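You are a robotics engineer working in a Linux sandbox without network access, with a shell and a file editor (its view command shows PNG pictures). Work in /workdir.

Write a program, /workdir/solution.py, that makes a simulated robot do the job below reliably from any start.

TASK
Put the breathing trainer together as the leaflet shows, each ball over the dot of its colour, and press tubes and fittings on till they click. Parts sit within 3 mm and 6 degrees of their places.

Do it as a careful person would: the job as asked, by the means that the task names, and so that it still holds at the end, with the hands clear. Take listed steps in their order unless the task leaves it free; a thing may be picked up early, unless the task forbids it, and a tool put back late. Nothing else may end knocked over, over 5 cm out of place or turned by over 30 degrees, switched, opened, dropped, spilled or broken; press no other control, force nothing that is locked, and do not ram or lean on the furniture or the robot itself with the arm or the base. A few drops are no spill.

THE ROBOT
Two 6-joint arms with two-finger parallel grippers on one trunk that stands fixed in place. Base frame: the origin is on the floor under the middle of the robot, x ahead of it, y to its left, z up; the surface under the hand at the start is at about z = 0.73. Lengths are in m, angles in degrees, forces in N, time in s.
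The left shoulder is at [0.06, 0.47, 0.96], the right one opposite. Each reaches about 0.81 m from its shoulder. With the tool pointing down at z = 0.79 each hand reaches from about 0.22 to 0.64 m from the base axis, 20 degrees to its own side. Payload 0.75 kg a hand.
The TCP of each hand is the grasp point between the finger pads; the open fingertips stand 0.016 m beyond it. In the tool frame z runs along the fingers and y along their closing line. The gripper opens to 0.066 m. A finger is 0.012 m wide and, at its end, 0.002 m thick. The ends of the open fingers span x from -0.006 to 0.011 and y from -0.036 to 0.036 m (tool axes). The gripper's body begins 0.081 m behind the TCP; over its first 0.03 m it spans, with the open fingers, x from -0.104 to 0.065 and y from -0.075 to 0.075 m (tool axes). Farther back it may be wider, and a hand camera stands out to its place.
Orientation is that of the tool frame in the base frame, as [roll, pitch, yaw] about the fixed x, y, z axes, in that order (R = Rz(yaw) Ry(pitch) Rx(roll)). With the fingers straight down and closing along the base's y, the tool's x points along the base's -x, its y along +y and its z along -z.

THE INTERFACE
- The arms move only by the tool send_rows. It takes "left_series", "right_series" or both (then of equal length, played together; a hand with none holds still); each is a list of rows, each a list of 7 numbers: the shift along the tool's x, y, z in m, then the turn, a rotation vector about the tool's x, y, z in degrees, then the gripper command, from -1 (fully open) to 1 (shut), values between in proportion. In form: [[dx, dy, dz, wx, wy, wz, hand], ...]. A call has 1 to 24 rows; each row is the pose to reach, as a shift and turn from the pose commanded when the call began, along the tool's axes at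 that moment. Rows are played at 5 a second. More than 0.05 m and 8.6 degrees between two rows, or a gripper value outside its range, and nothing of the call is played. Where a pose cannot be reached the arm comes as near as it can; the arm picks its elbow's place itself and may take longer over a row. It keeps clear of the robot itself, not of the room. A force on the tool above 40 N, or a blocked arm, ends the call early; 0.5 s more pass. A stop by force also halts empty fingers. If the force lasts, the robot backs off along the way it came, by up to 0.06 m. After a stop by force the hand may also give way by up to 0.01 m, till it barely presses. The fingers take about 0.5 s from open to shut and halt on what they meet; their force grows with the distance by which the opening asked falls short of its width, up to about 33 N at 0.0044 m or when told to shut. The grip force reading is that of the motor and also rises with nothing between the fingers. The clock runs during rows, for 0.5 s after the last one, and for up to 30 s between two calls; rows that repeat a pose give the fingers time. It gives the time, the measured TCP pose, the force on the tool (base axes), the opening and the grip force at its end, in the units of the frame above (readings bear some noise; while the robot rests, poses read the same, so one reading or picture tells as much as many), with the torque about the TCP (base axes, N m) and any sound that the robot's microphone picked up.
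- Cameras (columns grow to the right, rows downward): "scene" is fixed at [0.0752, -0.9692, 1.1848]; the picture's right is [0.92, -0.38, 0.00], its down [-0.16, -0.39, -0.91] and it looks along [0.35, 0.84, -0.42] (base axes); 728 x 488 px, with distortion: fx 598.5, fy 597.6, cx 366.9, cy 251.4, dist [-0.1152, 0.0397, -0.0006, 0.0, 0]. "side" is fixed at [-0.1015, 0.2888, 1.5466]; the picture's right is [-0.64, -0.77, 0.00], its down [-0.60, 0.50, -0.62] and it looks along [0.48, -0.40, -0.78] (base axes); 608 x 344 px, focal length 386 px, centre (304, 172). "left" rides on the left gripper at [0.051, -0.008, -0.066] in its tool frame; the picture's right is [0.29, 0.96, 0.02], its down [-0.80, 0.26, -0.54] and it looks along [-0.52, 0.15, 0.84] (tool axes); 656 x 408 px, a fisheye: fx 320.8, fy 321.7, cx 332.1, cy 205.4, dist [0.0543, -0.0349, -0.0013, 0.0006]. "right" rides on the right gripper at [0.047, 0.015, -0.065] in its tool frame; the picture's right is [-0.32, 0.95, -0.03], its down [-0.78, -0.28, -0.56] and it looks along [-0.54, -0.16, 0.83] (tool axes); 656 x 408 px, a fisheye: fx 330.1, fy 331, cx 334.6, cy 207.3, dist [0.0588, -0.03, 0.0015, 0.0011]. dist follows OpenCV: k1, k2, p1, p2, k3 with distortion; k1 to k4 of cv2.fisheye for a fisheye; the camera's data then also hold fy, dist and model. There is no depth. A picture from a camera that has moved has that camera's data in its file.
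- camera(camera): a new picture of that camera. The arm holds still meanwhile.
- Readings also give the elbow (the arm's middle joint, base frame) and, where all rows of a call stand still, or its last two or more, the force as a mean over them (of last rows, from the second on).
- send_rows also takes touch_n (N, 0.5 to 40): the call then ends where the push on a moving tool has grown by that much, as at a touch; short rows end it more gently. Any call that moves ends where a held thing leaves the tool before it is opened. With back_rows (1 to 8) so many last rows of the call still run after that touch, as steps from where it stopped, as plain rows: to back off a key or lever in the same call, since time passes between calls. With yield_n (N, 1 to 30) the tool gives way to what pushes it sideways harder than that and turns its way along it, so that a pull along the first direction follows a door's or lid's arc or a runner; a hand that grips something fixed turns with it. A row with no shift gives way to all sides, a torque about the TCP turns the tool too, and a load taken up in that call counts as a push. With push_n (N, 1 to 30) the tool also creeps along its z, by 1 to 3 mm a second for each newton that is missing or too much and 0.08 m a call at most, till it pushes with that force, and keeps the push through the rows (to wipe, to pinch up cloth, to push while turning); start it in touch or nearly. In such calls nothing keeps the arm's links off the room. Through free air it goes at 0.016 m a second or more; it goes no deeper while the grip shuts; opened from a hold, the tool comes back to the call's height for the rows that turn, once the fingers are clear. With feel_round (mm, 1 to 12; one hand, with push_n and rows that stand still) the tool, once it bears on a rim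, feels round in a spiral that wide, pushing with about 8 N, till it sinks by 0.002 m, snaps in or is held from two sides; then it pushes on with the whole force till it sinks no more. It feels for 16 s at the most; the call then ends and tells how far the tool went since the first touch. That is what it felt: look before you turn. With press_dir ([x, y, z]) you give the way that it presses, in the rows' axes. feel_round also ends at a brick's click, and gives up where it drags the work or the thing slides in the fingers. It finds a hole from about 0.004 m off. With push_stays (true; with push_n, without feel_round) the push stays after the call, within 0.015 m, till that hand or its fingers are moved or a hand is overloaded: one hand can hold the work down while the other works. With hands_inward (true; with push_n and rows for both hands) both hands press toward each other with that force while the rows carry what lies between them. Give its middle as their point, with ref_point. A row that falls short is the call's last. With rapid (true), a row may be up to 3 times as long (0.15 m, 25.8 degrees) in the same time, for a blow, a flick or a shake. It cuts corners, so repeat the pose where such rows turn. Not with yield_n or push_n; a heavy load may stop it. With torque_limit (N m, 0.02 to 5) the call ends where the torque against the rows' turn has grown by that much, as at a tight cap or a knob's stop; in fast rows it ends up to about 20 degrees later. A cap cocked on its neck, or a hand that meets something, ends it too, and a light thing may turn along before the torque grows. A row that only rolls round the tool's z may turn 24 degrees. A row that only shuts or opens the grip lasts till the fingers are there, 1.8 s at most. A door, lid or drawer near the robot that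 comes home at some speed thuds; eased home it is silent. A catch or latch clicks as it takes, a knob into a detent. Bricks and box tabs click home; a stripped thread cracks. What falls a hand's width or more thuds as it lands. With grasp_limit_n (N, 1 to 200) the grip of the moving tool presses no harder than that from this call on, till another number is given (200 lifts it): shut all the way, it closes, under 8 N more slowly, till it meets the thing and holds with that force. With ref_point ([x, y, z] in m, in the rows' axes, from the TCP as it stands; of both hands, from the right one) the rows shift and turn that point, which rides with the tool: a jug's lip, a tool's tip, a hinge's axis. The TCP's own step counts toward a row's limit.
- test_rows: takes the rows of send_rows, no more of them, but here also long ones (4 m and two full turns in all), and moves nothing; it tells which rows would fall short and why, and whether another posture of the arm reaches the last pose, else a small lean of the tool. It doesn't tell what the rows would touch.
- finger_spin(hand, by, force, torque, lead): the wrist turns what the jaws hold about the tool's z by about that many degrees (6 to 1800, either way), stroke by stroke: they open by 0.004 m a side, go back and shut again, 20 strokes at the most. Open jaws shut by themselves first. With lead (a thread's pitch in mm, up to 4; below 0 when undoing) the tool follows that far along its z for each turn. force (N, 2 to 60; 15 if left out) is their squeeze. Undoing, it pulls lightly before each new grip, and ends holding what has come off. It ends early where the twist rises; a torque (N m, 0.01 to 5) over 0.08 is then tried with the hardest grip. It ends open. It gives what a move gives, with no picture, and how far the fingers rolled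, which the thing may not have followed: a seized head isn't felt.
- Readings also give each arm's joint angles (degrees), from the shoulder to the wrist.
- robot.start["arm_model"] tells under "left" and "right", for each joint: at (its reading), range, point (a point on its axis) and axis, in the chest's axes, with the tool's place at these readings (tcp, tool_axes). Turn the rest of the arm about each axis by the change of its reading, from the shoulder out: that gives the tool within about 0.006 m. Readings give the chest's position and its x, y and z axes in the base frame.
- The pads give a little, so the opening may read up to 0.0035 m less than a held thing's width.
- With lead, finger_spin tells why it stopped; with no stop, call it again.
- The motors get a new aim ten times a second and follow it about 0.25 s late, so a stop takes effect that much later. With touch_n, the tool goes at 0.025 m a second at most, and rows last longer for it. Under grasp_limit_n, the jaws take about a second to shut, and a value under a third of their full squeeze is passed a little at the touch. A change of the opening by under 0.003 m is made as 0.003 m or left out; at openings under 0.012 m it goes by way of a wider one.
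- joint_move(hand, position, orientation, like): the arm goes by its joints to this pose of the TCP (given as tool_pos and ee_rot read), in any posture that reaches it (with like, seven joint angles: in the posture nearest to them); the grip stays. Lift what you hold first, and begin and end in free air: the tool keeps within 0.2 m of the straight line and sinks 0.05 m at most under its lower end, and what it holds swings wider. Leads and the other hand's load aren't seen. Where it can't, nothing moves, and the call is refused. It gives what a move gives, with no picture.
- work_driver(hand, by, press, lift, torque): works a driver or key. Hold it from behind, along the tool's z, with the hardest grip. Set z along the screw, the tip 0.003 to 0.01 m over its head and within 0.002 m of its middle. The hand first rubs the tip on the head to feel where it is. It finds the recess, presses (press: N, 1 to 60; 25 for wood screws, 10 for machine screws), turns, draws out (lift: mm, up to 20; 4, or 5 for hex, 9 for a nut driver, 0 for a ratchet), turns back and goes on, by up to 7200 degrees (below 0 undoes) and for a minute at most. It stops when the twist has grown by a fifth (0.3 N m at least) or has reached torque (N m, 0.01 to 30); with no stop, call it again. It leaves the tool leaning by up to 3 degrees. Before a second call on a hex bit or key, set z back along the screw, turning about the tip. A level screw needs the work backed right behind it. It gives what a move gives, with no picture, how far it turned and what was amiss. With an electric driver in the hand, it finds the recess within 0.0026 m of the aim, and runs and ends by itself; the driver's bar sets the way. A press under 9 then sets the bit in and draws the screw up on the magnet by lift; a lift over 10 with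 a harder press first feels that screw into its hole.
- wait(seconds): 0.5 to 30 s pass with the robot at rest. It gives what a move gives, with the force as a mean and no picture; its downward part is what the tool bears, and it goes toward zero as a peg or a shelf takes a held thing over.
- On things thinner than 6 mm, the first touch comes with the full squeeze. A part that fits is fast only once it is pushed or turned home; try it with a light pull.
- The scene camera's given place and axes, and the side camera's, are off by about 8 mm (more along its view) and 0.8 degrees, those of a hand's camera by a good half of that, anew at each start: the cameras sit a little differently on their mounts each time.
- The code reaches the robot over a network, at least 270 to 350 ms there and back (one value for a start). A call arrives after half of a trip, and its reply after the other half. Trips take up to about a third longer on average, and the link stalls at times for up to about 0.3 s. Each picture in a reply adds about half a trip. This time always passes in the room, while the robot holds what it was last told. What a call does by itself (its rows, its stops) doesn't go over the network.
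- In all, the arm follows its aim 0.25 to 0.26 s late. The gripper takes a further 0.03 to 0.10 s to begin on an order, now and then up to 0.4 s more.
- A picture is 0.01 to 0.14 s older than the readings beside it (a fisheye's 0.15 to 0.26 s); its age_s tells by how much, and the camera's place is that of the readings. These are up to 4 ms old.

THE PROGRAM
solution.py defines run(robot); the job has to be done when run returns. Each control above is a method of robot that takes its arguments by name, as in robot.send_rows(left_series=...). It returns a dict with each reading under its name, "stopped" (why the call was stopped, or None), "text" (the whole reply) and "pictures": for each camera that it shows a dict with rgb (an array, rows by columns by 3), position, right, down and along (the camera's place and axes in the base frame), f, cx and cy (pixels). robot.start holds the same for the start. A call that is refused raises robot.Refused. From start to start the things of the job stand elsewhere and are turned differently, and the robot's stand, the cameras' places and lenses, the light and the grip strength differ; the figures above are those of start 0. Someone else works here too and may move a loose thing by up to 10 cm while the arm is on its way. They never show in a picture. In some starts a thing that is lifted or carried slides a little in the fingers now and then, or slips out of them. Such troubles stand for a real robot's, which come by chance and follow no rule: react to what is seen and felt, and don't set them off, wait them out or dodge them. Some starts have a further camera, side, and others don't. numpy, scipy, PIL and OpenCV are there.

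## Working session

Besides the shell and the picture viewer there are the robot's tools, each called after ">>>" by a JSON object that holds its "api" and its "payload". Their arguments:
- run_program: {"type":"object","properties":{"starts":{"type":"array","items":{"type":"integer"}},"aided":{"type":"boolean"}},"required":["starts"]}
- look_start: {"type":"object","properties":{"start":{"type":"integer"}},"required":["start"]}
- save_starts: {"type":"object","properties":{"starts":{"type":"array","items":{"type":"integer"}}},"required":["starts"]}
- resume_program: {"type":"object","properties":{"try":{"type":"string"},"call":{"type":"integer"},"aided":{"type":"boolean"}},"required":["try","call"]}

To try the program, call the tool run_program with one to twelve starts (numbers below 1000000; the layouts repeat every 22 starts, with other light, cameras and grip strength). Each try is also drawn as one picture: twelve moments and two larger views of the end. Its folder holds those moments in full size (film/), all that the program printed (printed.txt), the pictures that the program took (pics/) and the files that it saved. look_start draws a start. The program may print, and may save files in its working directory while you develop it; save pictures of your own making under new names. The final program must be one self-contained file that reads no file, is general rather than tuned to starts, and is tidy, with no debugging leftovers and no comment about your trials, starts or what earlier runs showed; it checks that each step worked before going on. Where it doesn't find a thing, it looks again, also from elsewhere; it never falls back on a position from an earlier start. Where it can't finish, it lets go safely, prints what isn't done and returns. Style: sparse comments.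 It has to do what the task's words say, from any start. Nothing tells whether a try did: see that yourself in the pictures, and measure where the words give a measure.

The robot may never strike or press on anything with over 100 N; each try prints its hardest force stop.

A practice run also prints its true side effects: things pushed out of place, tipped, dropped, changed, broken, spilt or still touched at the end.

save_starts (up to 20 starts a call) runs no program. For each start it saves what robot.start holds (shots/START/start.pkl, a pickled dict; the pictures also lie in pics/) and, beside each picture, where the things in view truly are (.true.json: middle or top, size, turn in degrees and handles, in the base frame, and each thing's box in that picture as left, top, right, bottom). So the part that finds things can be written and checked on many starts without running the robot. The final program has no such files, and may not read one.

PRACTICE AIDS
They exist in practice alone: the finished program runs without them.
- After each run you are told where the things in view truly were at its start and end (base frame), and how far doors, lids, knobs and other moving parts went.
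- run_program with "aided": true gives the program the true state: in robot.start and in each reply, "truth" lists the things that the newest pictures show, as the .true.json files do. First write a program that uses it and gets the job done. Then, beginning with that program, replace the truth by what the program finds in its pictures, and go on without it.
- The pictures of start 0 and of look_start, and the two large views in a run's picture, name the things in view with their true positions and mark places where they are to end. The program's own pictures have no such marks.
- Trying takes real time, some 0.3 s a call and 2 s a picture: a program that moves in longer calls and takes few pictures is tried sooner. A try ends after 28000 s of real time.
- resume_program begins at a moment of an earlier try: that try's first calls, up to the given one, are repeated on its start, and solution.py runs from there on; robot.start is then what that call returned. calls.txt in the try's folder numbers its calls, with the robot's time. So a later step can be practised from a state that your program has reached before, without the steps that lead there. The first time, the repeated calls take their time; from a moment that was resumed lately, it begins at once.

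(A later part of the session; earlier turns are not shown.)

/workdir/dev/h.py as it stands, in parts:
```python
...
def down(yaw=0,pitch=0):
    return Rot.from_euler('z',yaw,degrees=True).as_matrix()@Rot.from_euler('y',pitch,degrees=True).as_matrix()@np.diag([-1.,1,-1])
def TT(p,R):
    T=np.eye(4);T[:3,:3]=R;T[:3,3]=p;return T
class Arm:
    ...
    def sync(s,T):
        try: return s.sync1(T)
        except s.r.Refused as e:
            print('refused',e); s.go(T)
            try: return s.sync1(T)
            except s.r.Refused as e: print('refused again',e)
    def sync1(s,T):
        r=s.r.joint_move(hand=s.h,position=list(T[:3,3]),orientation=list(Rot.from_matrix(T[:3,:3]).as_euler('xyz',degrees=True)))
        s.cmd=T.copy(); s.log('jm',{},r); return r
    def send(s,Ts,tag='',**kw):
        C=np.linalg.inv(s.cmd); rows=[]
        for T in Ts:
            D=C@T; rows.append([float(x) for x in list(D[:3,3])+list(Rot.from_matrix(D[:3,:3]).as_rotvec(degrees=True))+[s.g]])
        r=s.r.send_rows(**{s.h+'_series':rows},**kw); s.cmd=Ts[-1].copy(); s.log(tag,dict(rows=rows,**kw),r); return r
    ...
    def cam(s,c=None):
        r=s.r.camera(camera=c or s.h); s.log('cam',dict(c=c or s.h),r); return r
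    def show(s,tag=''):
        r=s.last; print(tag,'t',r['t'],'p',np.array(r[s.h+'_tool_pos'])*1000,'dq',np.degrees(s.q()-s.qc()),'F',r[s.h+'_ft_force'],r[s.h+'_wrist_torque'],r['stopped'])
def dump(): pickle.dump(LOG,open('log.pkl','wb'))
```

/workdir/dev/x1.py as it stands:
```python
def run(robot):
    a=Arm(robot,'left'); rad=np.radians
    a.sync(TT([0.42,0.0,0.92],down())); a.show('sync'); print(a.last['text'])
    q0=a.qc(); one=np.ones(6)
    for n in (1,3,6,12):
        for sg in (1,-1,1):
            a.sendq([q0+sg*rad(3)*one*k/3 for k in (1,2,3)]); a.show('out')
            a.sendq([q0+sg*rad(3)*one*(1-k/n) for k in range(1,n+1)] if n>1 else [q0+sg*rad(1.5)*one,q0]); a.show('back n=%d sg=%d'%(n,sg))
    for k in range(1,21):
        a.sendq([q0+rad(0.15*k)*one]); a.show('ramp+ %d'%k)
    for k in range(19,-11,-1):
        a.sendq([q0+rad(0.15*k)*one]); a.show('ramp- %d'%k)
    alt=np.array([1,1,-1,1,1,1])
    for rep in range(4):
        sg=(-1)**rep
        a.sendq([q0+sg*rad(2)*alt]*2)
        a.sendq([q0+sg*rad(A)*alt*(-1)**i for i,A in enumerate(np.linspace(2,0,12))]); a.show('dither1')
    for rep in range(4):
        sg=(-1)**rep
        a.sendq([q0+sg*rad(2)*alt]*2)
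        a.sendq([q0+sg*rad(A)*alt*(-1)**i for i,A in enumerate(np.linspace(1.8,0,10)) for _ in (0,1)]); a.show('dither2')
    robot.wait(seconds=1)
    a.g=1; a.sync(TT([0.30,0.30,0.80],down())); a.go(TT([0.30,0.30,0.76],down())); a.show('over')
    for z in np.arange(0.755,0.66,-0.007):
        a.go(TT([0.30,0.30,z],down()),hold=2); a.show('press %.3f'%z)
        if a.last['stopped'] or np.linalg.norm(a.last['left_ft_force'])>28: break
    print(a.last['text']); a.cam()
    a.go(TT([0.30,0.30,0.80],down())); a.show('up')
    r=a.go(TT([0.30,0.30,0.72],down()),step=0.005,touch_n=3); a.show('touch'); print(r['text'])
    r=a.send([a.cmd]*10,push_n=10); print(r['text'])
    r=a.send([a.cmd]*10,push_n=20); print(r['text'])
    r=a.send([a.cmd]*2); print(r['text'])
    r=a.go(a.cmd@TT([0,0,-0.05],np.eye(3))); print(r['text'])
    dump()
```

```bash
cd /workdir; cat $(ls -d runs/* | tail -1)/printed.txt | grep -v '^right_\|^chest\|^out\|elbow\|joint angles\|finger_gap\|gripper_force' | cut -c1-230
```

```text
refused it found no way there; nothing moved
refused again it found no way there; nothing moved
sync t 2.2 p [410.3   5.3 936.3] dq [ 0.43 -0.05 -3.54  0.05  2.87  0.24] F [-0.1, -0.2, 1.5] [0.08, 0.05, 0.0] None
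t: 2.2
left_tool_pos: [0.4103, 0.0053, 0.9363]
left_ee_rot: [-179.4, 0.4, 179.8]
left_ft_force: [-0.1, -0.2, 1.5]
left_wrist_torque: [0.08, 0.05, 0.0]
left hand out of reach, approached as far as the arm can: row 5 (row 5: the arm is stretched; short by 0.015 m and 0.0 degrees)
left joints allow a turn about the tool's z of: [220.0, -120.0]
back n=1 sg=1 t 5.4 p [404.9  15.6 914.1] dq [ 0.21 -5.92 12.32  0.12 -4.56  0.6 ] F [4.8, -7.4, 0.1] [0.06, 0.1, 0.02] None
back n=1 sg=-1 t 8.3 p [407.3  11.6 934.2] dq [ 0.39 -7.3  11.09 -0.25 -4.62  0.05] F [-2.1, 2.2, 0.1] [-0.04, -0.11, -0.01] None
back n=1 sg=1 t 11.2 p [404.4  16.  912.2] dq [ 0.22 -6.08 12.99  0.13 -4.93  0.31] F [0.9, -0.5, -1.4] [0.07, 0.09, -0.04] None
back n=3 sg=1 t 14.2 p [404.5  17.  911. ] dq [ 0.16 -6.12 13.29  0.1  -4.98  0.45] F [1.3, -2.5, -1.1] [0.09, 0.13, -0.01] None
back n=3 sg=-1 t 17.5 p [407.4  13.7 934.2] dq [ 0.2  -7.97 12.39 -0.09 -5.11  0.08] F [0.9, -2.3, 1.4] [0.02, -0.11, 0.01] None
back n=3 sg=1 t 20.7 p [406.6  14.5 913.8] dq [ 0.11 -5.45 11.45  0.21 -4.47  0.32] F [6.3, -8.5, 0.8] [0.03, 0.08, 0.04] None
back n=6 sg=1 t 24.4 p [405.   15.5 911.7] dq [ 0.17 -5.29 11.57  0.23 -4.1   0.17] F [0.8, -2.4, -2.4] [-0.03, 0.05, -0.04] None
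back n=6 sg=-1 t 28.0 p [408.9  14.1 932.1] dq [ 0.03 -7.67 12.21 -0.01 -5.18 -0.18] F [-4.2, 5.9, -0.7] [-0.11, -0.12, -0.03] None
back n=6 sg=1 t 31.6 p [404.2  15.4 911.7] dq [ 0.3  -5.76 12.47  0.07 -4.65  0.28] F [1.2, -1.9, -1.6] [0.01, 0.06, 0.02] None
back n=12 sg=1 t 36.5 p [405.3  13.9 914.1] dq [ 0.26 -5.88 12.24  0.19 -4.95  0.26] F [0.4, -0.6, -1.7] [-0.1, -0.03, 0.0] None
back n=12 sg=-1 t 41.5 p [407.9  14.8 931.3] dq [ 0.12 -7.64 12.3  -0.18 -4.92 -0.1 ] F [-5.4, 8.2, -1.3] [-0.06, -0.07, 0.02] None
back n=12 sg=1 t 46.4 p [404.   14.3 915.4] dq [ 0.36 -6.28 12.74  0.13 -4.99  0.36] F [6.7, -9.5, 0.9] [0.08, 0.09, -0.03] None
ramp+ 1 t 47.5 p [403.8  15.3 915.1] dq [ 0.18 -6.78 13.34 -0.08 -5.45  0.18] F [-0.8, 0.9, -1.9] [-0.17, -0.03, 0.03] None
ramp+ 2 t 48.8 p [403.4  15.5 916.8] dq [ 0.05 -6.81 12.63 -0.21 -5.02  0.04] F [-0.3, 1.3, -1.4] [-0.1, -0.09, 0.02] None
ramp+ 3 t 49.8 p [401.6  15.1 919.2] dq [ 0.01 -7.03 12.16 -0.19 -4.66  0.12] F [-2.6, 4.9, -2.1] [-0.1, -0.11, 0.0] None
ramp+ 4 t 50.9 p [399.2  13.9 918.6] dq [ 0.06 -7.25 12.25 -0.17 -4.87  0.19] F [3.3, -3.9, 1.9] [0.14, 0.04, -0.01] None
ramp+ 5 t 52.0 p [396.8  14.1 914.9] dq [-0.03 -7.45 12.94  0.05 -5.28  0.12] F [-3.5, 5.1, -1.3] [-0.05, -0.1, 0.01] None
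ramp+ 6 t 53.1 p [394.4  13.4 915.1] dq [ 0.07 -7.65 12.84 -0.14 -5.22  0.11] F [-4.7, 6.0, -1.6] [-0.11, -0.06, -0.03] None
ramp+ 7 t 54.2 p [393.5  12.8 915.7] dq [ 0.01 -7.28 11.59 -0.24 -4.51 -0.04] F [-2.8, 5.2, -0.4] [-0.05, -0.07, 0.02] None
ramp+ 8 t 55.4 p [391.   12.3 911.6] dq [-0.05 -7.63 12.62  0.01 -5.34 -0.18] F [0.2, -1.6, 1.3] [-0.04, -0.04, 0.0] None
ramp+ 9 t 56.5 p [390.4  11.9 911.9] dq [-0.15 -7.67 12.22 -0.06 -5.29 -0.27] F [-0.2, 1.2, -0.2] [-0.1, -0.16, 0.0] None
ramp+ 10 t 57.6 p [386.3  11.7 909.3] dq [ 0.03 -7.28 11.57 -0.17 -4.49 -0.11] F [-6.1, 6.7, -0.4] [-0.1, -0.1, 0.02] None
ramp+ 11 t 58.7 p [384.7  11.1 908.6] dq [ 0.02 -7.6  11.87 -0.22 -4.87 -0.02] F [-1.1, 0.6, 0.2] [-0.01, -0.03, -0.01] None
ramp+ 12 t 59.8 p [383.   11.3 907.5] dq [-0.1  -7.82 12.09 -0.1  -5.   -0.13] F [-2.3, 3.4, 0.6] [-0.05, -0.11, 0.01] None
ramp+ 13 t 60.9 p [380.7   9.9 905.6] dq [-0.05 -7.67 11.75 -0.05 -5.01 -0.06] F [-0.6, 1.0, 0.6] [-0.09, -0.08, 0.03] None
ramp+ 14 t 62.0 p [377.3   9.8 902.2] dq [ 0.09 -7.61 11.89 -0.2  -4.95  0.04] F [0.1, -1.2, 0.0] [0.03, 0.02, -0.01] None
ramp+ 15 t 63.0 p [375.6  10.5 899.4] dq [-0.04 -7.68 12.16 -0.11 -5.07 -0.11] F [1.1, -1.6, 1.1] [0.1, 0.03, 0.0] None
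ramp+ 16 t 64.1 p [372.4  10.4 896.1] dq [ 0.02 -7.71 12.46 -0.06 -5.18 -0.08] F [-4.2, 7.1, -1.7] [-0.05, -0.09, 0.0] None
ramp+ 17 t 65.2 p [369.9   9.6 893.8] dq [ 0.09 -7.58 12.23 -0.1  -5.14  0.07] F [-3.3, 6.1, -1.1] [-0.08, -0.13, -0.02] None
ramp+ 18 t 66.3 p [368.9   9.9 892.5] dq [ 0.03 -7.63 12.17 -0.33 -5.17 -0.01] F [2.1, -2.3, 2.2] [0.16, 0.01, 0.0] None
ramp+ 19 t 67.4 p [366.6   9.2 889.3] dq [ 0.01 -6.78 10.78 -0.17 -4.28 -0.04] F [-5.1, 7.2, -1.6] [-0.06, -0.08, -0.04] None
ramp+ 20 t 68.4 p [364.    9.2 886.5] dq [ 0.07 -7.09 11.5  -0.3  -4.79 -0.02] F [1.5, -2.3, 0.8] [0.13, 0.01, -0.02] None
ramp- 19 t 69.5 p [363.9   8.4 886.8] dq [ 0.24 -6.92 11.54 -0.03 -4.72  0.16] F [2.7, -3.5, 0.6] [0.16, 0.01, -0.01] None
ramp- 18 t 70.7 p [364.6   8.  886.3] dq [ 0.33 -6.55 11.35  0.17 -4.53  0.27] F [2.5, -3.7, 0.1] [0.11, 0.08, 0.0] None
ramp- 17 t 71.7 p [366.8   8.6 885.3] dq [ 0.32 -6.6  12.05  0.14 -5.05  0.15] F [4.2, -7.2, 0.9] [0.1, 0.11, 0.0] None
ramp- 16 t 72.8 p [368.2   8.9 885.7] dq [ 0.4  -6.37 11.95  0.12 -4.84  0.22] F [-2.6, 3.4, -0.7] [-0.08, -0.02, 0.0] None
ramp- 15 t 73.9 p [370.3   9.6 887.1] dq [ 0.37 -6.23 11.84  0.14 -4.6   0.21] F [-0.8, 0.5, -2.0] [-0.06, 0.01, -0.03] None
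ramp- 14 t 75.0 p [373.5   9.7 886.8] dq [ 0.28 -5.92 11.7   0.19 -4.73  0.14] F [5.6, -8.5, 0.6] [0.08, 0.1, 0.03] None
ramp- 13 t 76.1 p [375.7   9.5 889.9] dq [ 0.42 -5.74 11.14 -0.11 -4.33  0.18] F [-2.4, 2.0, -1.5] [-0.15, -0.07, 0.02] None
ramp- 12 t 77.2 p [377.7  10.1 888.8] dq [ 0.34 -5.81 11.91  0.1  -4.87  0.1 ] F [5.3, -8.6, 0.1] [0.11, 0.11, -0.01] None
ramp- 11 t 78.3 p [379.8  10.9 888.8] dq [ 0.28 -5.36 11.48  0.23 -4.43  0.05] F [-0.1, -0.8, -2.1] [-0.15, -0.04, 0.03] None
ramp- 10 t 79.5 p [381.6  10.6 893.1] dq [ 0.37 -5.82 11.93  0.17 -4.73  0.06] F [6.7, -8.8, -0.6] [0.07, 0.1, 0.0] None
ramp- 9 t 80.6 p [384.   11.2 895.3] dq [ 0.35 -6.25 12.75  0.12 -5.27 -0.05] F [5.9, -7.5, -0.1] [0.03, 0.12, -0.01] None
ramp- 8 t 81.7 p [385.9  12.3 896.2] dq [ 0.28 -5.97 12.48  0.26 -4.82 -0.01] F [0.1, 0.1, -2.4] [-0.13, -0.08, 0.0] None
ramp- 7 t 82.8 p [388.3  12.7 898.9] dq [ 0.28 -6.3  13.01  0.23 -5.18 -0.02] F [5.9, -7.7, -1.0] [0.06, 0.08, 0.01] None
ramp- 6 t 83.8 p [390.3  13.  900.6] dq [ 0.29 -6.23 12.96  0.24 -5.09 -0.1 ] F [1.8, -3.2, -1.5] [-0.02, 0.04, 0.03] None
ramp- 5 t 84.9 p [392.1  12.9 902.3] dq [ 0.34 -6.05 12.71  0.28 -4.92  0.16] F [1.4, -2.1, -2.0] [-0.03, 0.05, 0.01] None
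ramp- 4 t 86.0 p [395.2  12.8 905.4] dq [ 0.31 -5.92 12.27  0.25 -4.78  0.13] F [4.3, -5.4, 0.4] [0.05, 0.08, 0.0] None
ramp- 3 t 87.2 p [396.9  12.3 907.8] dq [ 0.43 -5.93 12.24  0.18 -4.83  0.25] F [3.5, -5.2, -0.6] [0.01, 0.09, 0.0] None
ramp- 2 t 88.3 p [399.5  12.7 908.9] dq [ 0.39 -5.7  12.03  0.2  -4.73  0.21] F [5.4, -6.7, -1.0] [0.06, 0.11, -0.01] None
ramp- 1 t 89.4 p [401.3  14.1 910.1] dq [ 0.37 -5.75 12.33  0.18 -4.65  0.17] F [4.4, -6.0, -1.6] [0.06, 0.13, 0.01] None
ramp- 0 t 90.5 p [403.7  13.2 915.2] dq [ 0.4  -6.21 12.65  0.25 -5.12  0.22] F [6.5, -10.2, 0.6] [0.06, 0.12, 0.02] None
ramp- -1 t 91.6 p [406.6  13.9 917.6] dq [ 0.31 -6.61 13.4   0.3  -5.72  0.22] F [6.6, -8.8, 0.3] [0.08, 0.08, 0.03] None
ramp- -2 t 92.7 p [407.7  13.8 921.5] dq [ 0.47 -6.2  12.3   0.22 -4.76  0.35] F [-1.0, 1.4, -1.6] [-0.13, -0.07, 0.01] None
ramp- -3 t 93.9 p [411.5  15.4 924.2] dq [ 0.29 -6.09 12.01  0.17 -4.53  0.25] F [4.8, -7.2, 0.1] [0.05, 0.1, -0.02] None
ramp- -4 t 95.0 p [413.7  16.1 923.4] dq [ 0.25 -5.94 12.31  0.22 -4.73  0.31] F [1.1, -0.5, -1.3] [-0.1, -0.06, -0.01] None
ramp- -5 t 96.1 p [415.5  16.3 924.7] dq [ 0.24 -5.89 12.39  0.4  -4.78  0.2 ] F [2.0, -3.0, -1.3] [0.0, 0.03, 0.02] None
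ramp- -6 t 97.3 p [418.9  17.6 927.3] dq [ 0.09 -5.91 12.39  0.42 -4.79  0.13] F [6.1, -8.5, -0.1] [0.09, 0.13, 0.01] None
ramp- -7 t 98.4 p [420.4  17.1 931.1] dq [ 0.26 -6.52 13.27  0.25 -5.51  0.26] F [7.1, -8.5, 0.6] [0.08, 0.1, 0.01] None
ramp- -8 t 99.6 p [423.2  17.9 936.8] dq [ 0.13 -6.02 11.67  0.44 -4.31  0.12] F [-0.4, -0.3, -1.9] [-0.06, -0.01, 0.01] None
ramp- -9 t 100.7 p [424.7  17.8 940.2] dq [ 0.32 -5.91 11.26  0.17 -4.01  0.23] F [3.5, -4.4, 1.2] [0.07, 0.11, 0.03] None
ramp- -10 t 102.0 p [428.1  19.4 938.9] dq [ 0.14 -6.08 12.28  0.23 -4.77  0.15] F [6.4, -9.0, -0.1] [0.09, 0.13, 0.01] None
Traceback (most recent call last):
  File "solution.py", line 84, in run
    a.sendq([q0+sg*rad(2)*alt]*2)
    ~~~~~~~^^^^^^^^^^^^^^^^^^^^^^
  File "solution.py", line 57, in sendq
    def sendq(s,qs,tag='',**kw): return s.send([s.k.fk(q) for q in qs],tag,**kw)
                                        ~~~~~~^^^^^^^^^^^^^^^^^^^^^^^^^^^^^^^^^^
  File "solution.py", line 56, in send
    r=s.r.send_rows(**{s.h+'_series':rows},**kw); s.cmd=Ts[-1].copy(); s.log(tag,dict(rows=rows,**kw),r); return r
Refused: row 1 steps farther than a row can; nothing moved
```

```bash
cd /workdir
sed -i 's/\[0.42,0.0,0.92\]/[0.35,0.05,0.86]/; s/a.sendq(\[q0+sg\*rad(2)\*alt\]\*2)/a.sendq([q0,q0+sg*rad(2)*alt,q0+sg*rad(2)*alt])/; s/np.linspace(2,0,12))\])/np.linspace(2,0,12))],rapid=True)/; s/for _ in (0,1)\])/for _ in (0,1)],rapid=True)/; s/range(1,21)/range(1,16)/; s/range(19,-11,-1)/range(14,-5,-1)/' dev/x1.py; sed -i "s/def dump/def txt(r): print(' | '.join(l for l in r['text'].split('\\\\n') if not any(w in l for w in ('right_','chest','elbow','joint'))))\ndef dump/" dev/h.py; sed -i "s/print(r\['text'\])/txt(r)/; s/print(a.last\['text'\])/txt(a.last)/" dev/x1.py; cat dev/kin0.py dev/h.py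 dev/x1.py > solution.py; python3 -m py_compile solution.py
```

```text
(no output)
```

>>> {"api": "run_program", "payload": {"starts": [0]}}

```text
start 0: the program ran to its end; ended at 150 s after 88 calls; force stops 0; side effects: none; picture: runs/006_start0/film.png
truly, at the start (base frame, m): breathing trainer base middle [0.386, -0.19, 0.785], turned -176.0 degrees; ball seat middle [0.427, 0.028, 0.745], turned 6.0 degrees; red ball middle [0.373, 0.015, 0.746], turned -85.0 degrees; ball seat middle [0.275, 0.154, 0.74], turned -77.0 degrees; yellow ball middle [0.261, -0.069, 0.741], turned 150.0 degrees; ball seat middle [0.362, -0.075, 0.74], turned -167.0 degrees; green ball middle [0.499, 0.118, 0.746], turned 168.0 degrees; clear tube middle [0.45, 0.146, 0.748], turned -24.0 degrees; clear tube middle [0.384, 0.095, 0.751], turned -126.0 degrees; clear tube middle [0.586, 0.101, 0.745], turned -60.0 degrees; trainer head middle [0.424, -0.453, 0.746], turned 118.0 degrees; round filter middle [0.294, -0.449, 0.753], turned 65.0 degrees; ribbed neck middle [0.243, -0.498, 0.745], turned -163.0 degrees; flat mouthpiece middle [0.369, -0.499, 0.744], turned -28.0 degrees; white tube board middle [0.414, 0.038, 0.736], turned -94.0 degrees; grey fittings board middle [0.371, -0.443, 0.736], turned -88.0 degrees
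truly, at the end (base frame, m): breathing trainer base middle [0.386, -0.19, 0.785], turned -176.0 degrees; ball seat middle [0.427, 0.028, 0.745], turned 6.0 degrees; red ball middle [0.373, 0.015, 0.746], turned -85.0 degrees; ball seat middle [0.275, 0.154, 0.74], turned -77.0 degrees; yellow ball middle [0.261, -0.069, 0.741], turned 150.0 degrees; ball seat middle [0.362, -0.075, 0.74], turned -167.0 degrees; green ball middle [0.499, 0.118, 0.746], turned 168.0 degrees; clear tube middle [0.45, 0.146, 0.748], turned -24.0 degrees; clear tube middle [0.384, 0.095, 0.751], turned -126.0 degrees; clear tube middle [0.586, 0.101, 0.745], turned -60.0 degrees; trainer head middle [0.424, -0.453, 0.746], turned 118.0 degrees; round filter middle [0.294, -0.449, 0.753], turned 65.0 degrees; ribbed neck middle [0.243, -0.498, 0.745], turned -163.0 degrees; flat mouthpiece middle [0.369, -0.499, 0.744], turned -28.0 degrees; muslin cloth middle [0.563, 0.26, 0.752], its own corners [[0.584, 0.267, 0.73], [0.539, 0.151, 0.73], [0.628, 0.204, 0.73], [0.574, 0.385, 0.73]], 25% lying open; white tube board middle [0.414, 0.038, 0.736], turned -94.0 degrees
.0] None
over t 131.7 p [299.2 300.5 760.8] dq [ 0.04 -0.15 -0.01 -0.1   0.44 -0.07] F [-0.5, -1.2, 1.5] [0.09, 0.1, 0.01] None
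press 0.755 t 133.2 p [298.7 301.1 753.9] dq [ 0.02  0.19  0.05 -0.16  0.18 -0.04] F [-0.3, -0.3, 2.2] [0.1, 0.13, 0.03] None
press 0.748 t 134.7 p [298.7 301.1 747. ] dq [ 0.    0.13  0.15 -0.11  0.   -0.09] F [-0.8, 0.0, 1.7] [0.05, 0.07, 0.01] None
press 0.741 t 136.2 p [298.5 301.4 746. ] dq [ 0.04 -1.08  0.25 -0.3   1.17  0.11] F [-9.1, 6.2, 31.6] [0.12, 0.43, 0.05] None
t: 136.2 | left_tool_pos: [0.2985, 0.3014, 0.746] | left_ee_rot: [179.7, -0.2, 179.8] | left_ft_force: [-9.1, 6.2, 31.6] | left_mean force: [-7.25, 5.7, 29.78] | left_wrist_torque: [0.12, 0.43, 0.05] | left_finger_gap: 0.0 | left_gripper_force: 25.9
up t 138.0 p [294.9 303.7 791.2] dq [ 0.02  1.46  0.46 -0.08 -0.42 -0.13] F [-0.2, -0.1, -1.4] [-0.11, -0.07, 0.04] None
touch t 141.7 p [298.9 301.  746.1] dq [ 0.01 -5.29  0.52 -0.18  5.18  0.08] F [-0.5, 0.0, 4.6] [-0.02, -0.05, 0.01] stopped in row 14 (left hand): the force on the tool changed by as much as was asked; the commanded pose now lies on the row's line, as far along as the tool got
t: 141.7 | left_tool_pos: [0.2989, 0.301, 0.7461] | left_ee_rot: [179.7, -0.3, 179.9] | left_ft_force: [-0.5, 0.0, 4.6] | left_wrist_torque: [-0.02, -0.05, 0.01] | left_finger_gap: 0.0 | left_gripper_force: 25.5 | stopped in row 14 (left hand): the force on the tool changed by as much as was asked; the commanded pose now lies on the row's line, as far along as the tool got
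t: 144.5 | left_tool_pos: [0.2989, 0.3011, 0.746] | left_ee_rot: [179.7, -0.3, 179.9] | left_ft_force: [-1.5, 1.0, 10.6] | left_mean force: [-2.04, 1.88, 12.46] | left_wrist_torque: [-0.03, 0.06, 0.01] | left_finger_gap: 0.0 | left_gripper_force: 25.9
t: 147.4 | left_tool_pos: [0.299, 0.3011, 0.746] | left_ee_rot: [179.7, -0.3, 179.9] | left_ft_force: [-3.0, 2.7, 19.7] | left_mean force: [-4.46, 3.89, 21.23] | left_wrist_torque: [0.02, 0.23, -0.02] | left_finger_gap: 0.0 | left_gripper_force: 25.5
t: 148.7 | left_tool_pos: [0.299, 0.3011, 0.746] | left_ee_rot: [179.7, -0.3, 179.9] | left_ft_force: [-4.3, 2.6, 19.5] | left_mean force: [-3.74, 2.41, 19.73] | left_wrist_torque: [0.05, 0.25, -0.01] | left_finger_gap: 0.0 | left_gripper_force: 26.4
t: 150.0 | left_tool_pos: [0.2957, 0.3032, 0.7856] | left_ee_rot: [179.2, -0.9, 179.9] | left_ft_force: [0.8, -0.1, -3.0] | left_wrist_torque: [-0.06, -0.1, 0.02] | left_finger_gap: 0.0 | left_gripper_force: 26.0
```

```bash
cd /workdir; cat $(ls -d runs/* | tail -1)/printed.txt | grep -v '^out' | cut -c1-330 | head -68 | sed 's/ None//; s/ t [0-9.]* / /'
```

```text
sync p [350.2  52.2 857.3] dq [-0.17  0.21  0.17  0.02  0.12 -0.27] F [0.3, -0.3, 2.1] [0.03, 0.09, 0.0]
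t: 1.4 | left_tool_pos: [0.3502, 0.0522, 0.8573] | left_ee_rot: [179.6, -0.3, 179.9] | left_ft_force: [0.3, -0.3, 2.1] | left_wrist_torque: [0.03, 0.09, 0.0] | left_finger_gap: 0.066 | left_gripper_force: 0.0
back n=1 sg=1 p [344.1  57.  838.5] dq [0.06 2.11 0.61 0.1  0.5  0.08] F [-0.1, -1.1, -2.0] [0.07, 0.1, 0.04]
back n=1 sg=-1 p [349.3  49.1 857.1] dq [ 0.18  0.3   0.05 -0.15 -0.32 -0.17] F [-0.4, 0.2, 1.1] [-0.06, -0.09, -0.03]
back n=1 sg=1 p [345.3  56.5 838.7] dq [-0.    2.36  0.1   0.06  0.83  0.43] F [0.6, -0.2, -1.9] [0.08, 0.09, -0.02]
back n=3 sg=1 p [344.5  55.8 839.1] dq [ 0.05  2.03  0.62  0.25  0.18 -0.08] F [0.1, -1.0, -1.7] [0.03, 0.08, 0.01]
back n=3 sg=-1 p [350.   50.7 855.6] dq [ 0.04  0.44  0.1  -0.24 -0.21  0.03] F [0.3, -1.3, 1.2] [0.01, -0.11, -0.02]
back n=3 sg=1 p [343.7  55.3 839. ] dq [0.24 2.26 0.23 0.02 0.67 0.19] F [0.5, -1.0, -1.8] [0.04, 0.09, 0.06]
back n=6 sg=1 p [343.5  56.2 838.8] dq [0.14 2.09 0.58 0.17 0.46 0.24] F [0.6, -2.4, -2.5] [0.06, 0.1, -0.02]
back n=6 sg=-1 p [350.6  51.  856.6] dq [-0.01  0.19  0.35 -0.3  -0.49  0.09] F [-0.4, 0.9, 1.2] [-0.1, -0.13, -0.03]
back n=6 sg=1 p [344.2  57.4 838. ] dq [0.04 2.   0.91 0.08 0.17 0.17] F [0.9, -1.7, -2.0] [0.08, 0.11, 0.03]
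back n=12 sg=1 p [343.4  56.  838.2] dq [0.14 2.1  0.68 0.24 0.27 0.32] F [0.4, -0.8, -2.3] [-0.02, 0.03, 0.02]
back n=12 sg=-1 p [351.   52.7 856.7] dq [-0.2   0.09  0.51 -0.18 -0.36 -0.13] F [0.3, 0.9, 1.4] [-0.03, -0.06, 0.0]
back n=12 sg=1 p [343.5  55.9 838.7] dq [0.18 1.95 0.84 0.12 0.06 0.31] F [1.2, -2.4, -1.8] [0.09, 0.1, -0.01]
ramp+ 1 p [343.7  55.6 838.7] dq [ 0.04  1.78  0.74 -0.06 -0.25  0.18] F [1.9, -2.2, -1.6] [0.05, -0.01, -0.01]
ramp+ 2 p [343.1  56.  838.7] dq [-0.06  1.65  0.55 -0.24 -0.16  0.08] F [0.2, -0.9, -1.3] [-0.07, -0.07, 0.02]
ramp+ 3 p [341.8  56.5 838.8] dq [-0.18  1.5   0.4  -0.24  0.03 -0.1 ] F [-0.1, 1.0, -1.5] [-0.08, -0.13, 0.02]
ramp+ 4 p [340.6  55.9 838.9] dq [-0.23  1.29  0.34 -0.24 -0.18 -0.21] F [2.1, -2.2, -0.6] [-0.07, -0.12, 0.01]
ramp+ 5 p [336.4  55.9 836.8] dq [-0.09  1.22  0.5  -0.1  -0.2  -0.09] F [0.9, 0.0, -1.9] [-0.08, -0.09, 0.0]
ramp+ 6 p [335.2  56.5 836.1] dq [-0.21  1.04  0.56 -0.13 -0.34 -0.26] F [1.9, -3.2, 0.2] [0.14, 0.05, 0.01]
ramp+ 7 p [331.7  56.6 835.9] dq [-0.08  0.9   0.47 -0.15  0.   -0.3 ] F [-1.9, 1.7, -0.8] [-0.1, -0.12, -0.01]
ramp+ 8 p [330.7  56.5 835.3] dq [-0.11  0.77  0.41 -0.34 -0.18 -0.22] F [2.1, -2.8, -0.2] [0.15, 0.0, -0.01]
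ramp+ 9 p [328.4  56.  835.1] dq [-0.04  0.56  0.42 -0.41 -0.3   0.22] F [1.8, -2.7, 1.0] [0.02, -0.03, -0.06]
ramp+ 10 p [327.2  55.8 835. ] dq [-0.17  0.44  0.25 -0.28 -0.3   0.08] F [-0.6, -0.1, -0.3] [-0.05, -0.1, -0.02]
ramp+ 11 p [325.2  56.1 834. ] dq [-0.26  0.32  0.27 -0.12 -0.36 -0.05] F [1.4, -0.9, 0.9] [0.06, -0.03, -0.01]
ramp+ 12 p [321.8  56.  832.7] dq [-0.12  0.23  0.31 -0.15 -0.35  0.03] F [0.3, -1.0, 0.4] [-0.04, -0.07, 0.01]
ramp+ 13 p [318.7  56.4 831.5] dq [-0.04  0.09  0.44 -0.17 -0.37  0.04] F [0.2, -0.7, 1.6] [0.01, 0.02, -0.01]
ramp+ 14 p [316.6  58.9 828. ] dq [-0.18  0.32  0.4  -0.23 -0.02 -0.09] F [-2.2, 3.3, 0.4] [-0.1, -0.17, -0.03]
ramp+ 15 p [314.9  58.3 826.4] dq [-0.23  0.34  0.28 -0.1  -0.22 -0.27] F [-1.3, 0.7, 1.0] [-0.11, -0.08, -0.01]
ramp- 14 p [314.6  58.7 825.9] dq [-0.07  0.59  0.37  0.04  0.11 -0.02] F [-2.3, 3.0, 0.7] [0.0, -0.01, 0.0]
ramp- 13 p [315.4  57.9 826.8] dq [0.07 0.78 0.25 0.14 0.36 0.06] F [-2.3, 4.4, 0.2] [-0.08, 0.0, 0.03]
ramp- 12 p [316.2  57.3 826.7] dq [0.2  0.92 0.4  0.23 0.24 0.23] F [-1.1, 1.1, 0.9] [0.07, 0.09, 0.02]
ramp- 11 p [319.   57.8 827.6] dq [0.05 1.05 0.39 0.36 0.36 0.1 ] F [-2.7, 3.0, 0.5] [-0.01, 0.07, 0.01]
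ramp- 10 p [321.4  57.1 827.1] dq [0.09 1.28 0.45 0.3  0.06 0.14] F [-1.5, 2.0, -0.6] [-0.01, 0.03, 0.03]
ramp- 9 p [322.8  57.3 827.4] dq [ 0.21  1.41  0.56  0.14  0.12 -0.01] F [-1.4, 1.3, -0.8] [0.04, 0.06, 0.04]
ramp- 8 p [325.6  56.7 829.1] dq [0.22 1.53 0.37 0.04 0.25 0.12] F [-0.9, 0.7, -0.8] [0.06, 0.07, 0.0]
ramp- 7 p [328.   57.5 829. ] dq [0.11 1.72 0.46 0.13 0.29 0.03] F [0.5, -1.2, -1.4] [0.12, 0.05, -0.04]
ramp- 6 p [329.6  57.  829. ] dq [ 0.15  1.87  0.58  0.26  0.11 -0.01] F [0.6, -0.8, -0.4] [0.07, 0.08, 0.02]
ramp- 5 p [331.4  56.5 830.1] dq [0.18 2.   0.52 0.35 0.22 0.16] F [0.3, 0.1, -1.5] [-0.02, 0.06, 0.02]
ramp- 4 p [334.3  56.2 831. ] dq [ 0.16  2.01  0.7   0.27 -0.13  0.15] F [2.2, -3.9, -2.3] [0.06, 0.1, 0.0]
ramp- 3 p [337.6  55.9 832.7] dq [0.04 2.23 0.36 0.35 0.17 0.17] F [0.3, 0.0, -2.7] [-0.11, 0.0, 0.0]
ramp- 2 p [339.5  55.2 834.5] dq [ 0.16  2.18  0.47  0.2   0.03 -0.07] F [2.0, -3.9, -1.8] [0.09, 0.13, 0.01]
ramp- 1 p [342.   55.6 835.4] dq [ 0.08  2.27  0.53  0.28  0.05 -0.13] F [0.3, -0.8, -2.3] [-0.03, 0.03, 0.03]
ramp- 0 p [343.8  55.3 837.2] dq [0.19 2.3  0.51 0.13 0.18 0.01] F [1.1, -1.2, -2.9] [0.02, 0.06, -0.01]
ramp- -1 p [346.   55.3 839.2] dq [0.22 2.26 0.59 0.04 0.2  0.13] F [0.7, -1.1, -2.3] [0.05, 0.07, 0.02]
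ramp- -2 p [348.7  54.6 843.5] dq [ 0.27  2.01  0.57 -0.09  0.25  0.3 ] F [1.8, -3.2, -0.7] [0.1, 0.07, 0.03]
ramp- -3 p [350.7  55.3 844.2] dq [0.17 2.16 0.58 0.11 0.46 0.28] F [-0.4, -1.4, -2.4] [0.02, 0.03, 0.02]
ramp- -4 p [353.1  54.9 846.4] dq [0.2  2.05 0.75 0.07 0.24 0.38] F [0.9, -2.1, -1.4] [0.08, 0.07, 0.01]
dither1 p [347.   53.1 851.3] dq [0.06 0.85 0.24 0.06 0.41 0.02] F [-2.0, 4.6, -0.5] [-0.16, -0.04, -0.01]
dither1 p [347.5  53.5 849.9] dq [ 0.02  0.91  0.42 -0.02  0.11  0.12] F [-1.7, 3.1, 0.1] [-0.08, 0.02, 0.0]
dither1 p [348.3  53.3 843.7] dq [-0.09  1.75  0.15  0.11 -0.13 -0.25] F [2.4, -2.9, -0.3] [0.01, -0.01, -0.03]
dither1 p [347.   53.1 851.8] dq [ 0.16  0.6   0.6  -0.22 -0.    0.24] F [-2.7, 4.8, 0.2] [-0.05, -0.1, -0.01]
dither2 p [345.8  53.3 846.1] dq [ 0.24  1.32  0.46 -0.17  0.05  0.29] F [-1.1, 2.6, -1.0] [-0.1, -0.09, -0.03]
dither2 p [347.9  53.9 845.7] dq [-0.02  1.28  0.61 -0.09 -0.36 -0.  ] F [0.0, -2.5, -0.8] [-0.03, -0.03, -0.02]
dither2 p [346.8  54.1 847.5] dq [ 0.07  1.23  0.34 -0.09  0.32 -0.01] F [0.7, -1.3, -0.6] [0.1, 0.1, 0.02]
dither2 p [346.   54.4 846.9] dq [0.07 1.12 0.66 0.06 0.08 0.03] F [0.0, 0.7, -0.3] [0.02, 0.05, 0.0]
over p [299.2 300.5 760.8] dq [ 0.04 -0.15 -0.01 -0.1   0.44 -0.07] F [-0.5, -1.2, 1.5] [0.09, 0.1, 0.01]
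press 0.755 p [298.7 301.1 753.9] dq [ 0.02  0.19  0.05 -0.16  0.18 -0.04] F [-0.3, -0.3, 2.2] [0.1, 0.13, 0.03]
press 0.748 p [298.7 301.1 747. ] dq [ 0.    0.13  0.15 -0.11  0.   -0.09] F [-0.8, 0.0, 1.7] [0.05, 0.07, 0.01]
press 0.741 p [298.5 301.4 746. ] dq [ 0.04 -1.08  0.25 -0.3   1.17  0.11] F [-9.1, 6.2, 31.6] [0.12, 0.43, 0.05]
t: 136.2 | left_tool_pos: [0.2985, 0.3014, 0.746] | left_ee_rot: [179.7, -0.2, 179.8] | left_ft_force: [-9.1, 6.2, 31.6] | left_mean force: [-7.25, 5.7, 29.78] | left_wrist_torque: [0.12, 0.43, 0.05] | left_finger_gap: 0.0 | left_gripper_force: 25.9
up p [294.9 303.7 791.2] dq [ 0.02  1.46  0.46 -0.08 -0.42 -0.13] F [-0.2, -0.1, -1.4] [-0.11, -0.07, 0.04]
touch p [298.9 301.  746.1] dq [ 0.01 -5.29  0.52 -0.18  5.18  0.08] F [-0.5, 0.0, 4.6] [-0.02, -0.05, 0.01] stopped in row 14 (left hand): the force on the tool changed by as much as was asked; the commanded pose now lies on the row's line, as far along as the tool got
t: 141.7 | left_tool_pos: [0.2989, 0.301, 0.7461] | left_ee_rot: [179.7, -0.3, 179.9] | left_ft_force: [-0.5, 0.0, 4.6] | left_wrist_torque: [-0.02, -0.05, 0.01] | left_finger_gap: 0.0 | left_gripper_force: 25.5 | stopped in row 14 (left hand): the force on the tool changed by as much as was asked; the commanded pose now lies on
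t: 144.5 | left_tool_pos: [0.2989, 0.3011, 0.746] | left_ee_rot: [179.7, -0.3, 179.9] | left_ft_force: [-1.5, 1.0, 10.6] | left_mean force: [-2.04, 1.88, 12.46] | left_wrist_torque: [-0.03, 0.06, 0.01] | left_finger_gap: 0.0 | left_gripper_force: 25.9
t: 147.4 | left_tool_pos: [0.299, 0.3011, 0.746] | left_ee_rot: [179.7, -0.3, 179.9] | left_ft_force: [-3.0, 2.7, 19.7] | left_mean force: [-4.46, 3.89, 21.23] | left_wrist_torque: [0.02, 0.23, -0.02] | left_finger_gap: 0.0 | left_gripper_force: 25.5
t: 148.7 | left_tool_pos: [0.299, 0.3011, 0.746] | left_ee_rot: [179.7, -0.3, 179.9] | left_ft_force: [-4.3, 2.6, 19.5] | left_mean force: [-3.74, 2.41, 19.73] | left_wrist_torque: [0.05, 0.25, -0.01] | left_finger_gap: 0.0 | left_gripper_force: 26.4
t: 150.0 | left_tool_pos: [0.2957, 0.3032, 0.7856] | left_ee_rot: [179.2, -0.9, 179.9] | left_ft_force: [0.8, -0.1, -3.0] | left_wrist_torque: [-0.06, -0.1, 0.02] | left_finger_gap: 0.0 | left_gripper_force: 26.0
```

```bash
cd /workdir
cat > dev/x2.py <<'E'
def look(B,h,az,tilt,yaw,dist):
    R=Rot.from_euler('z',az,degrees=True).as_matrix()@Rot.from_euler('y',-tilt,degrees=True).as_matrix()@Rot.from_euler('z',-az,degrees=True).as_matrix()@down(yaw)
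    c=np.array([0.05,0,-0.066]); al=np.array([-0.50,0,0.866])
    return TT(B-R@(c+al*dist),R)
def run(robot):
    rng=np.random.default_rng(1)
    t=[x for x in robot.start['truth'] if 'base' in x['name']][0]; B=np.array(t['centre']); B[2]=t['foot_top_z'][0]+0.03
    for h,sg in (('right',-1),('left',1)):
        a=Arm(robot,h); o=Arm(robot,'left' if h=='right' else 'right')
        o.sync(TT([0.30,-sg*0.40,1.0],down()))
        a.sync(TT([0.33,sg*0.15,0.98],down()))
        for g in (-1,-0.4,0.2,0.7,-1):
            a.g=g; a.send([a.cmd]*4); a.cam()
        n=0
        az0=np.degrees(np.arctan2(B[1]-sg*0.47,B[0]-0.06))
        for _ in range(3000):
            T=look(B,h,az0+rng.uniform(-100,100),rng.uniform(0,45),az0+rng.uniform(-130,130),rng.uniform(0.17,0.30))
            if T[2,3]<0.885 or T[0,3]>0.5: continue
            W=T[:3,3]-0.2*T[:3,2]; d=np.linalg.norm(W-[0.06,sg*0.47,0.96])
            if d>0.585 or d<0.25 or W[0]>0.5: continue
            try: a.sync1(T)
            except robot.Refused: continue
            a.cam(); a.show(); n+=1
            if n>=22: break
        a.sync(TT([0.30,sg*0.40,1.0],down()))
    dump()
E
cat dev/kin0.py dev/h.py dev/x2.py > solution.py; python3 -m py_compile solution.py
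```

```text
(no output)
```

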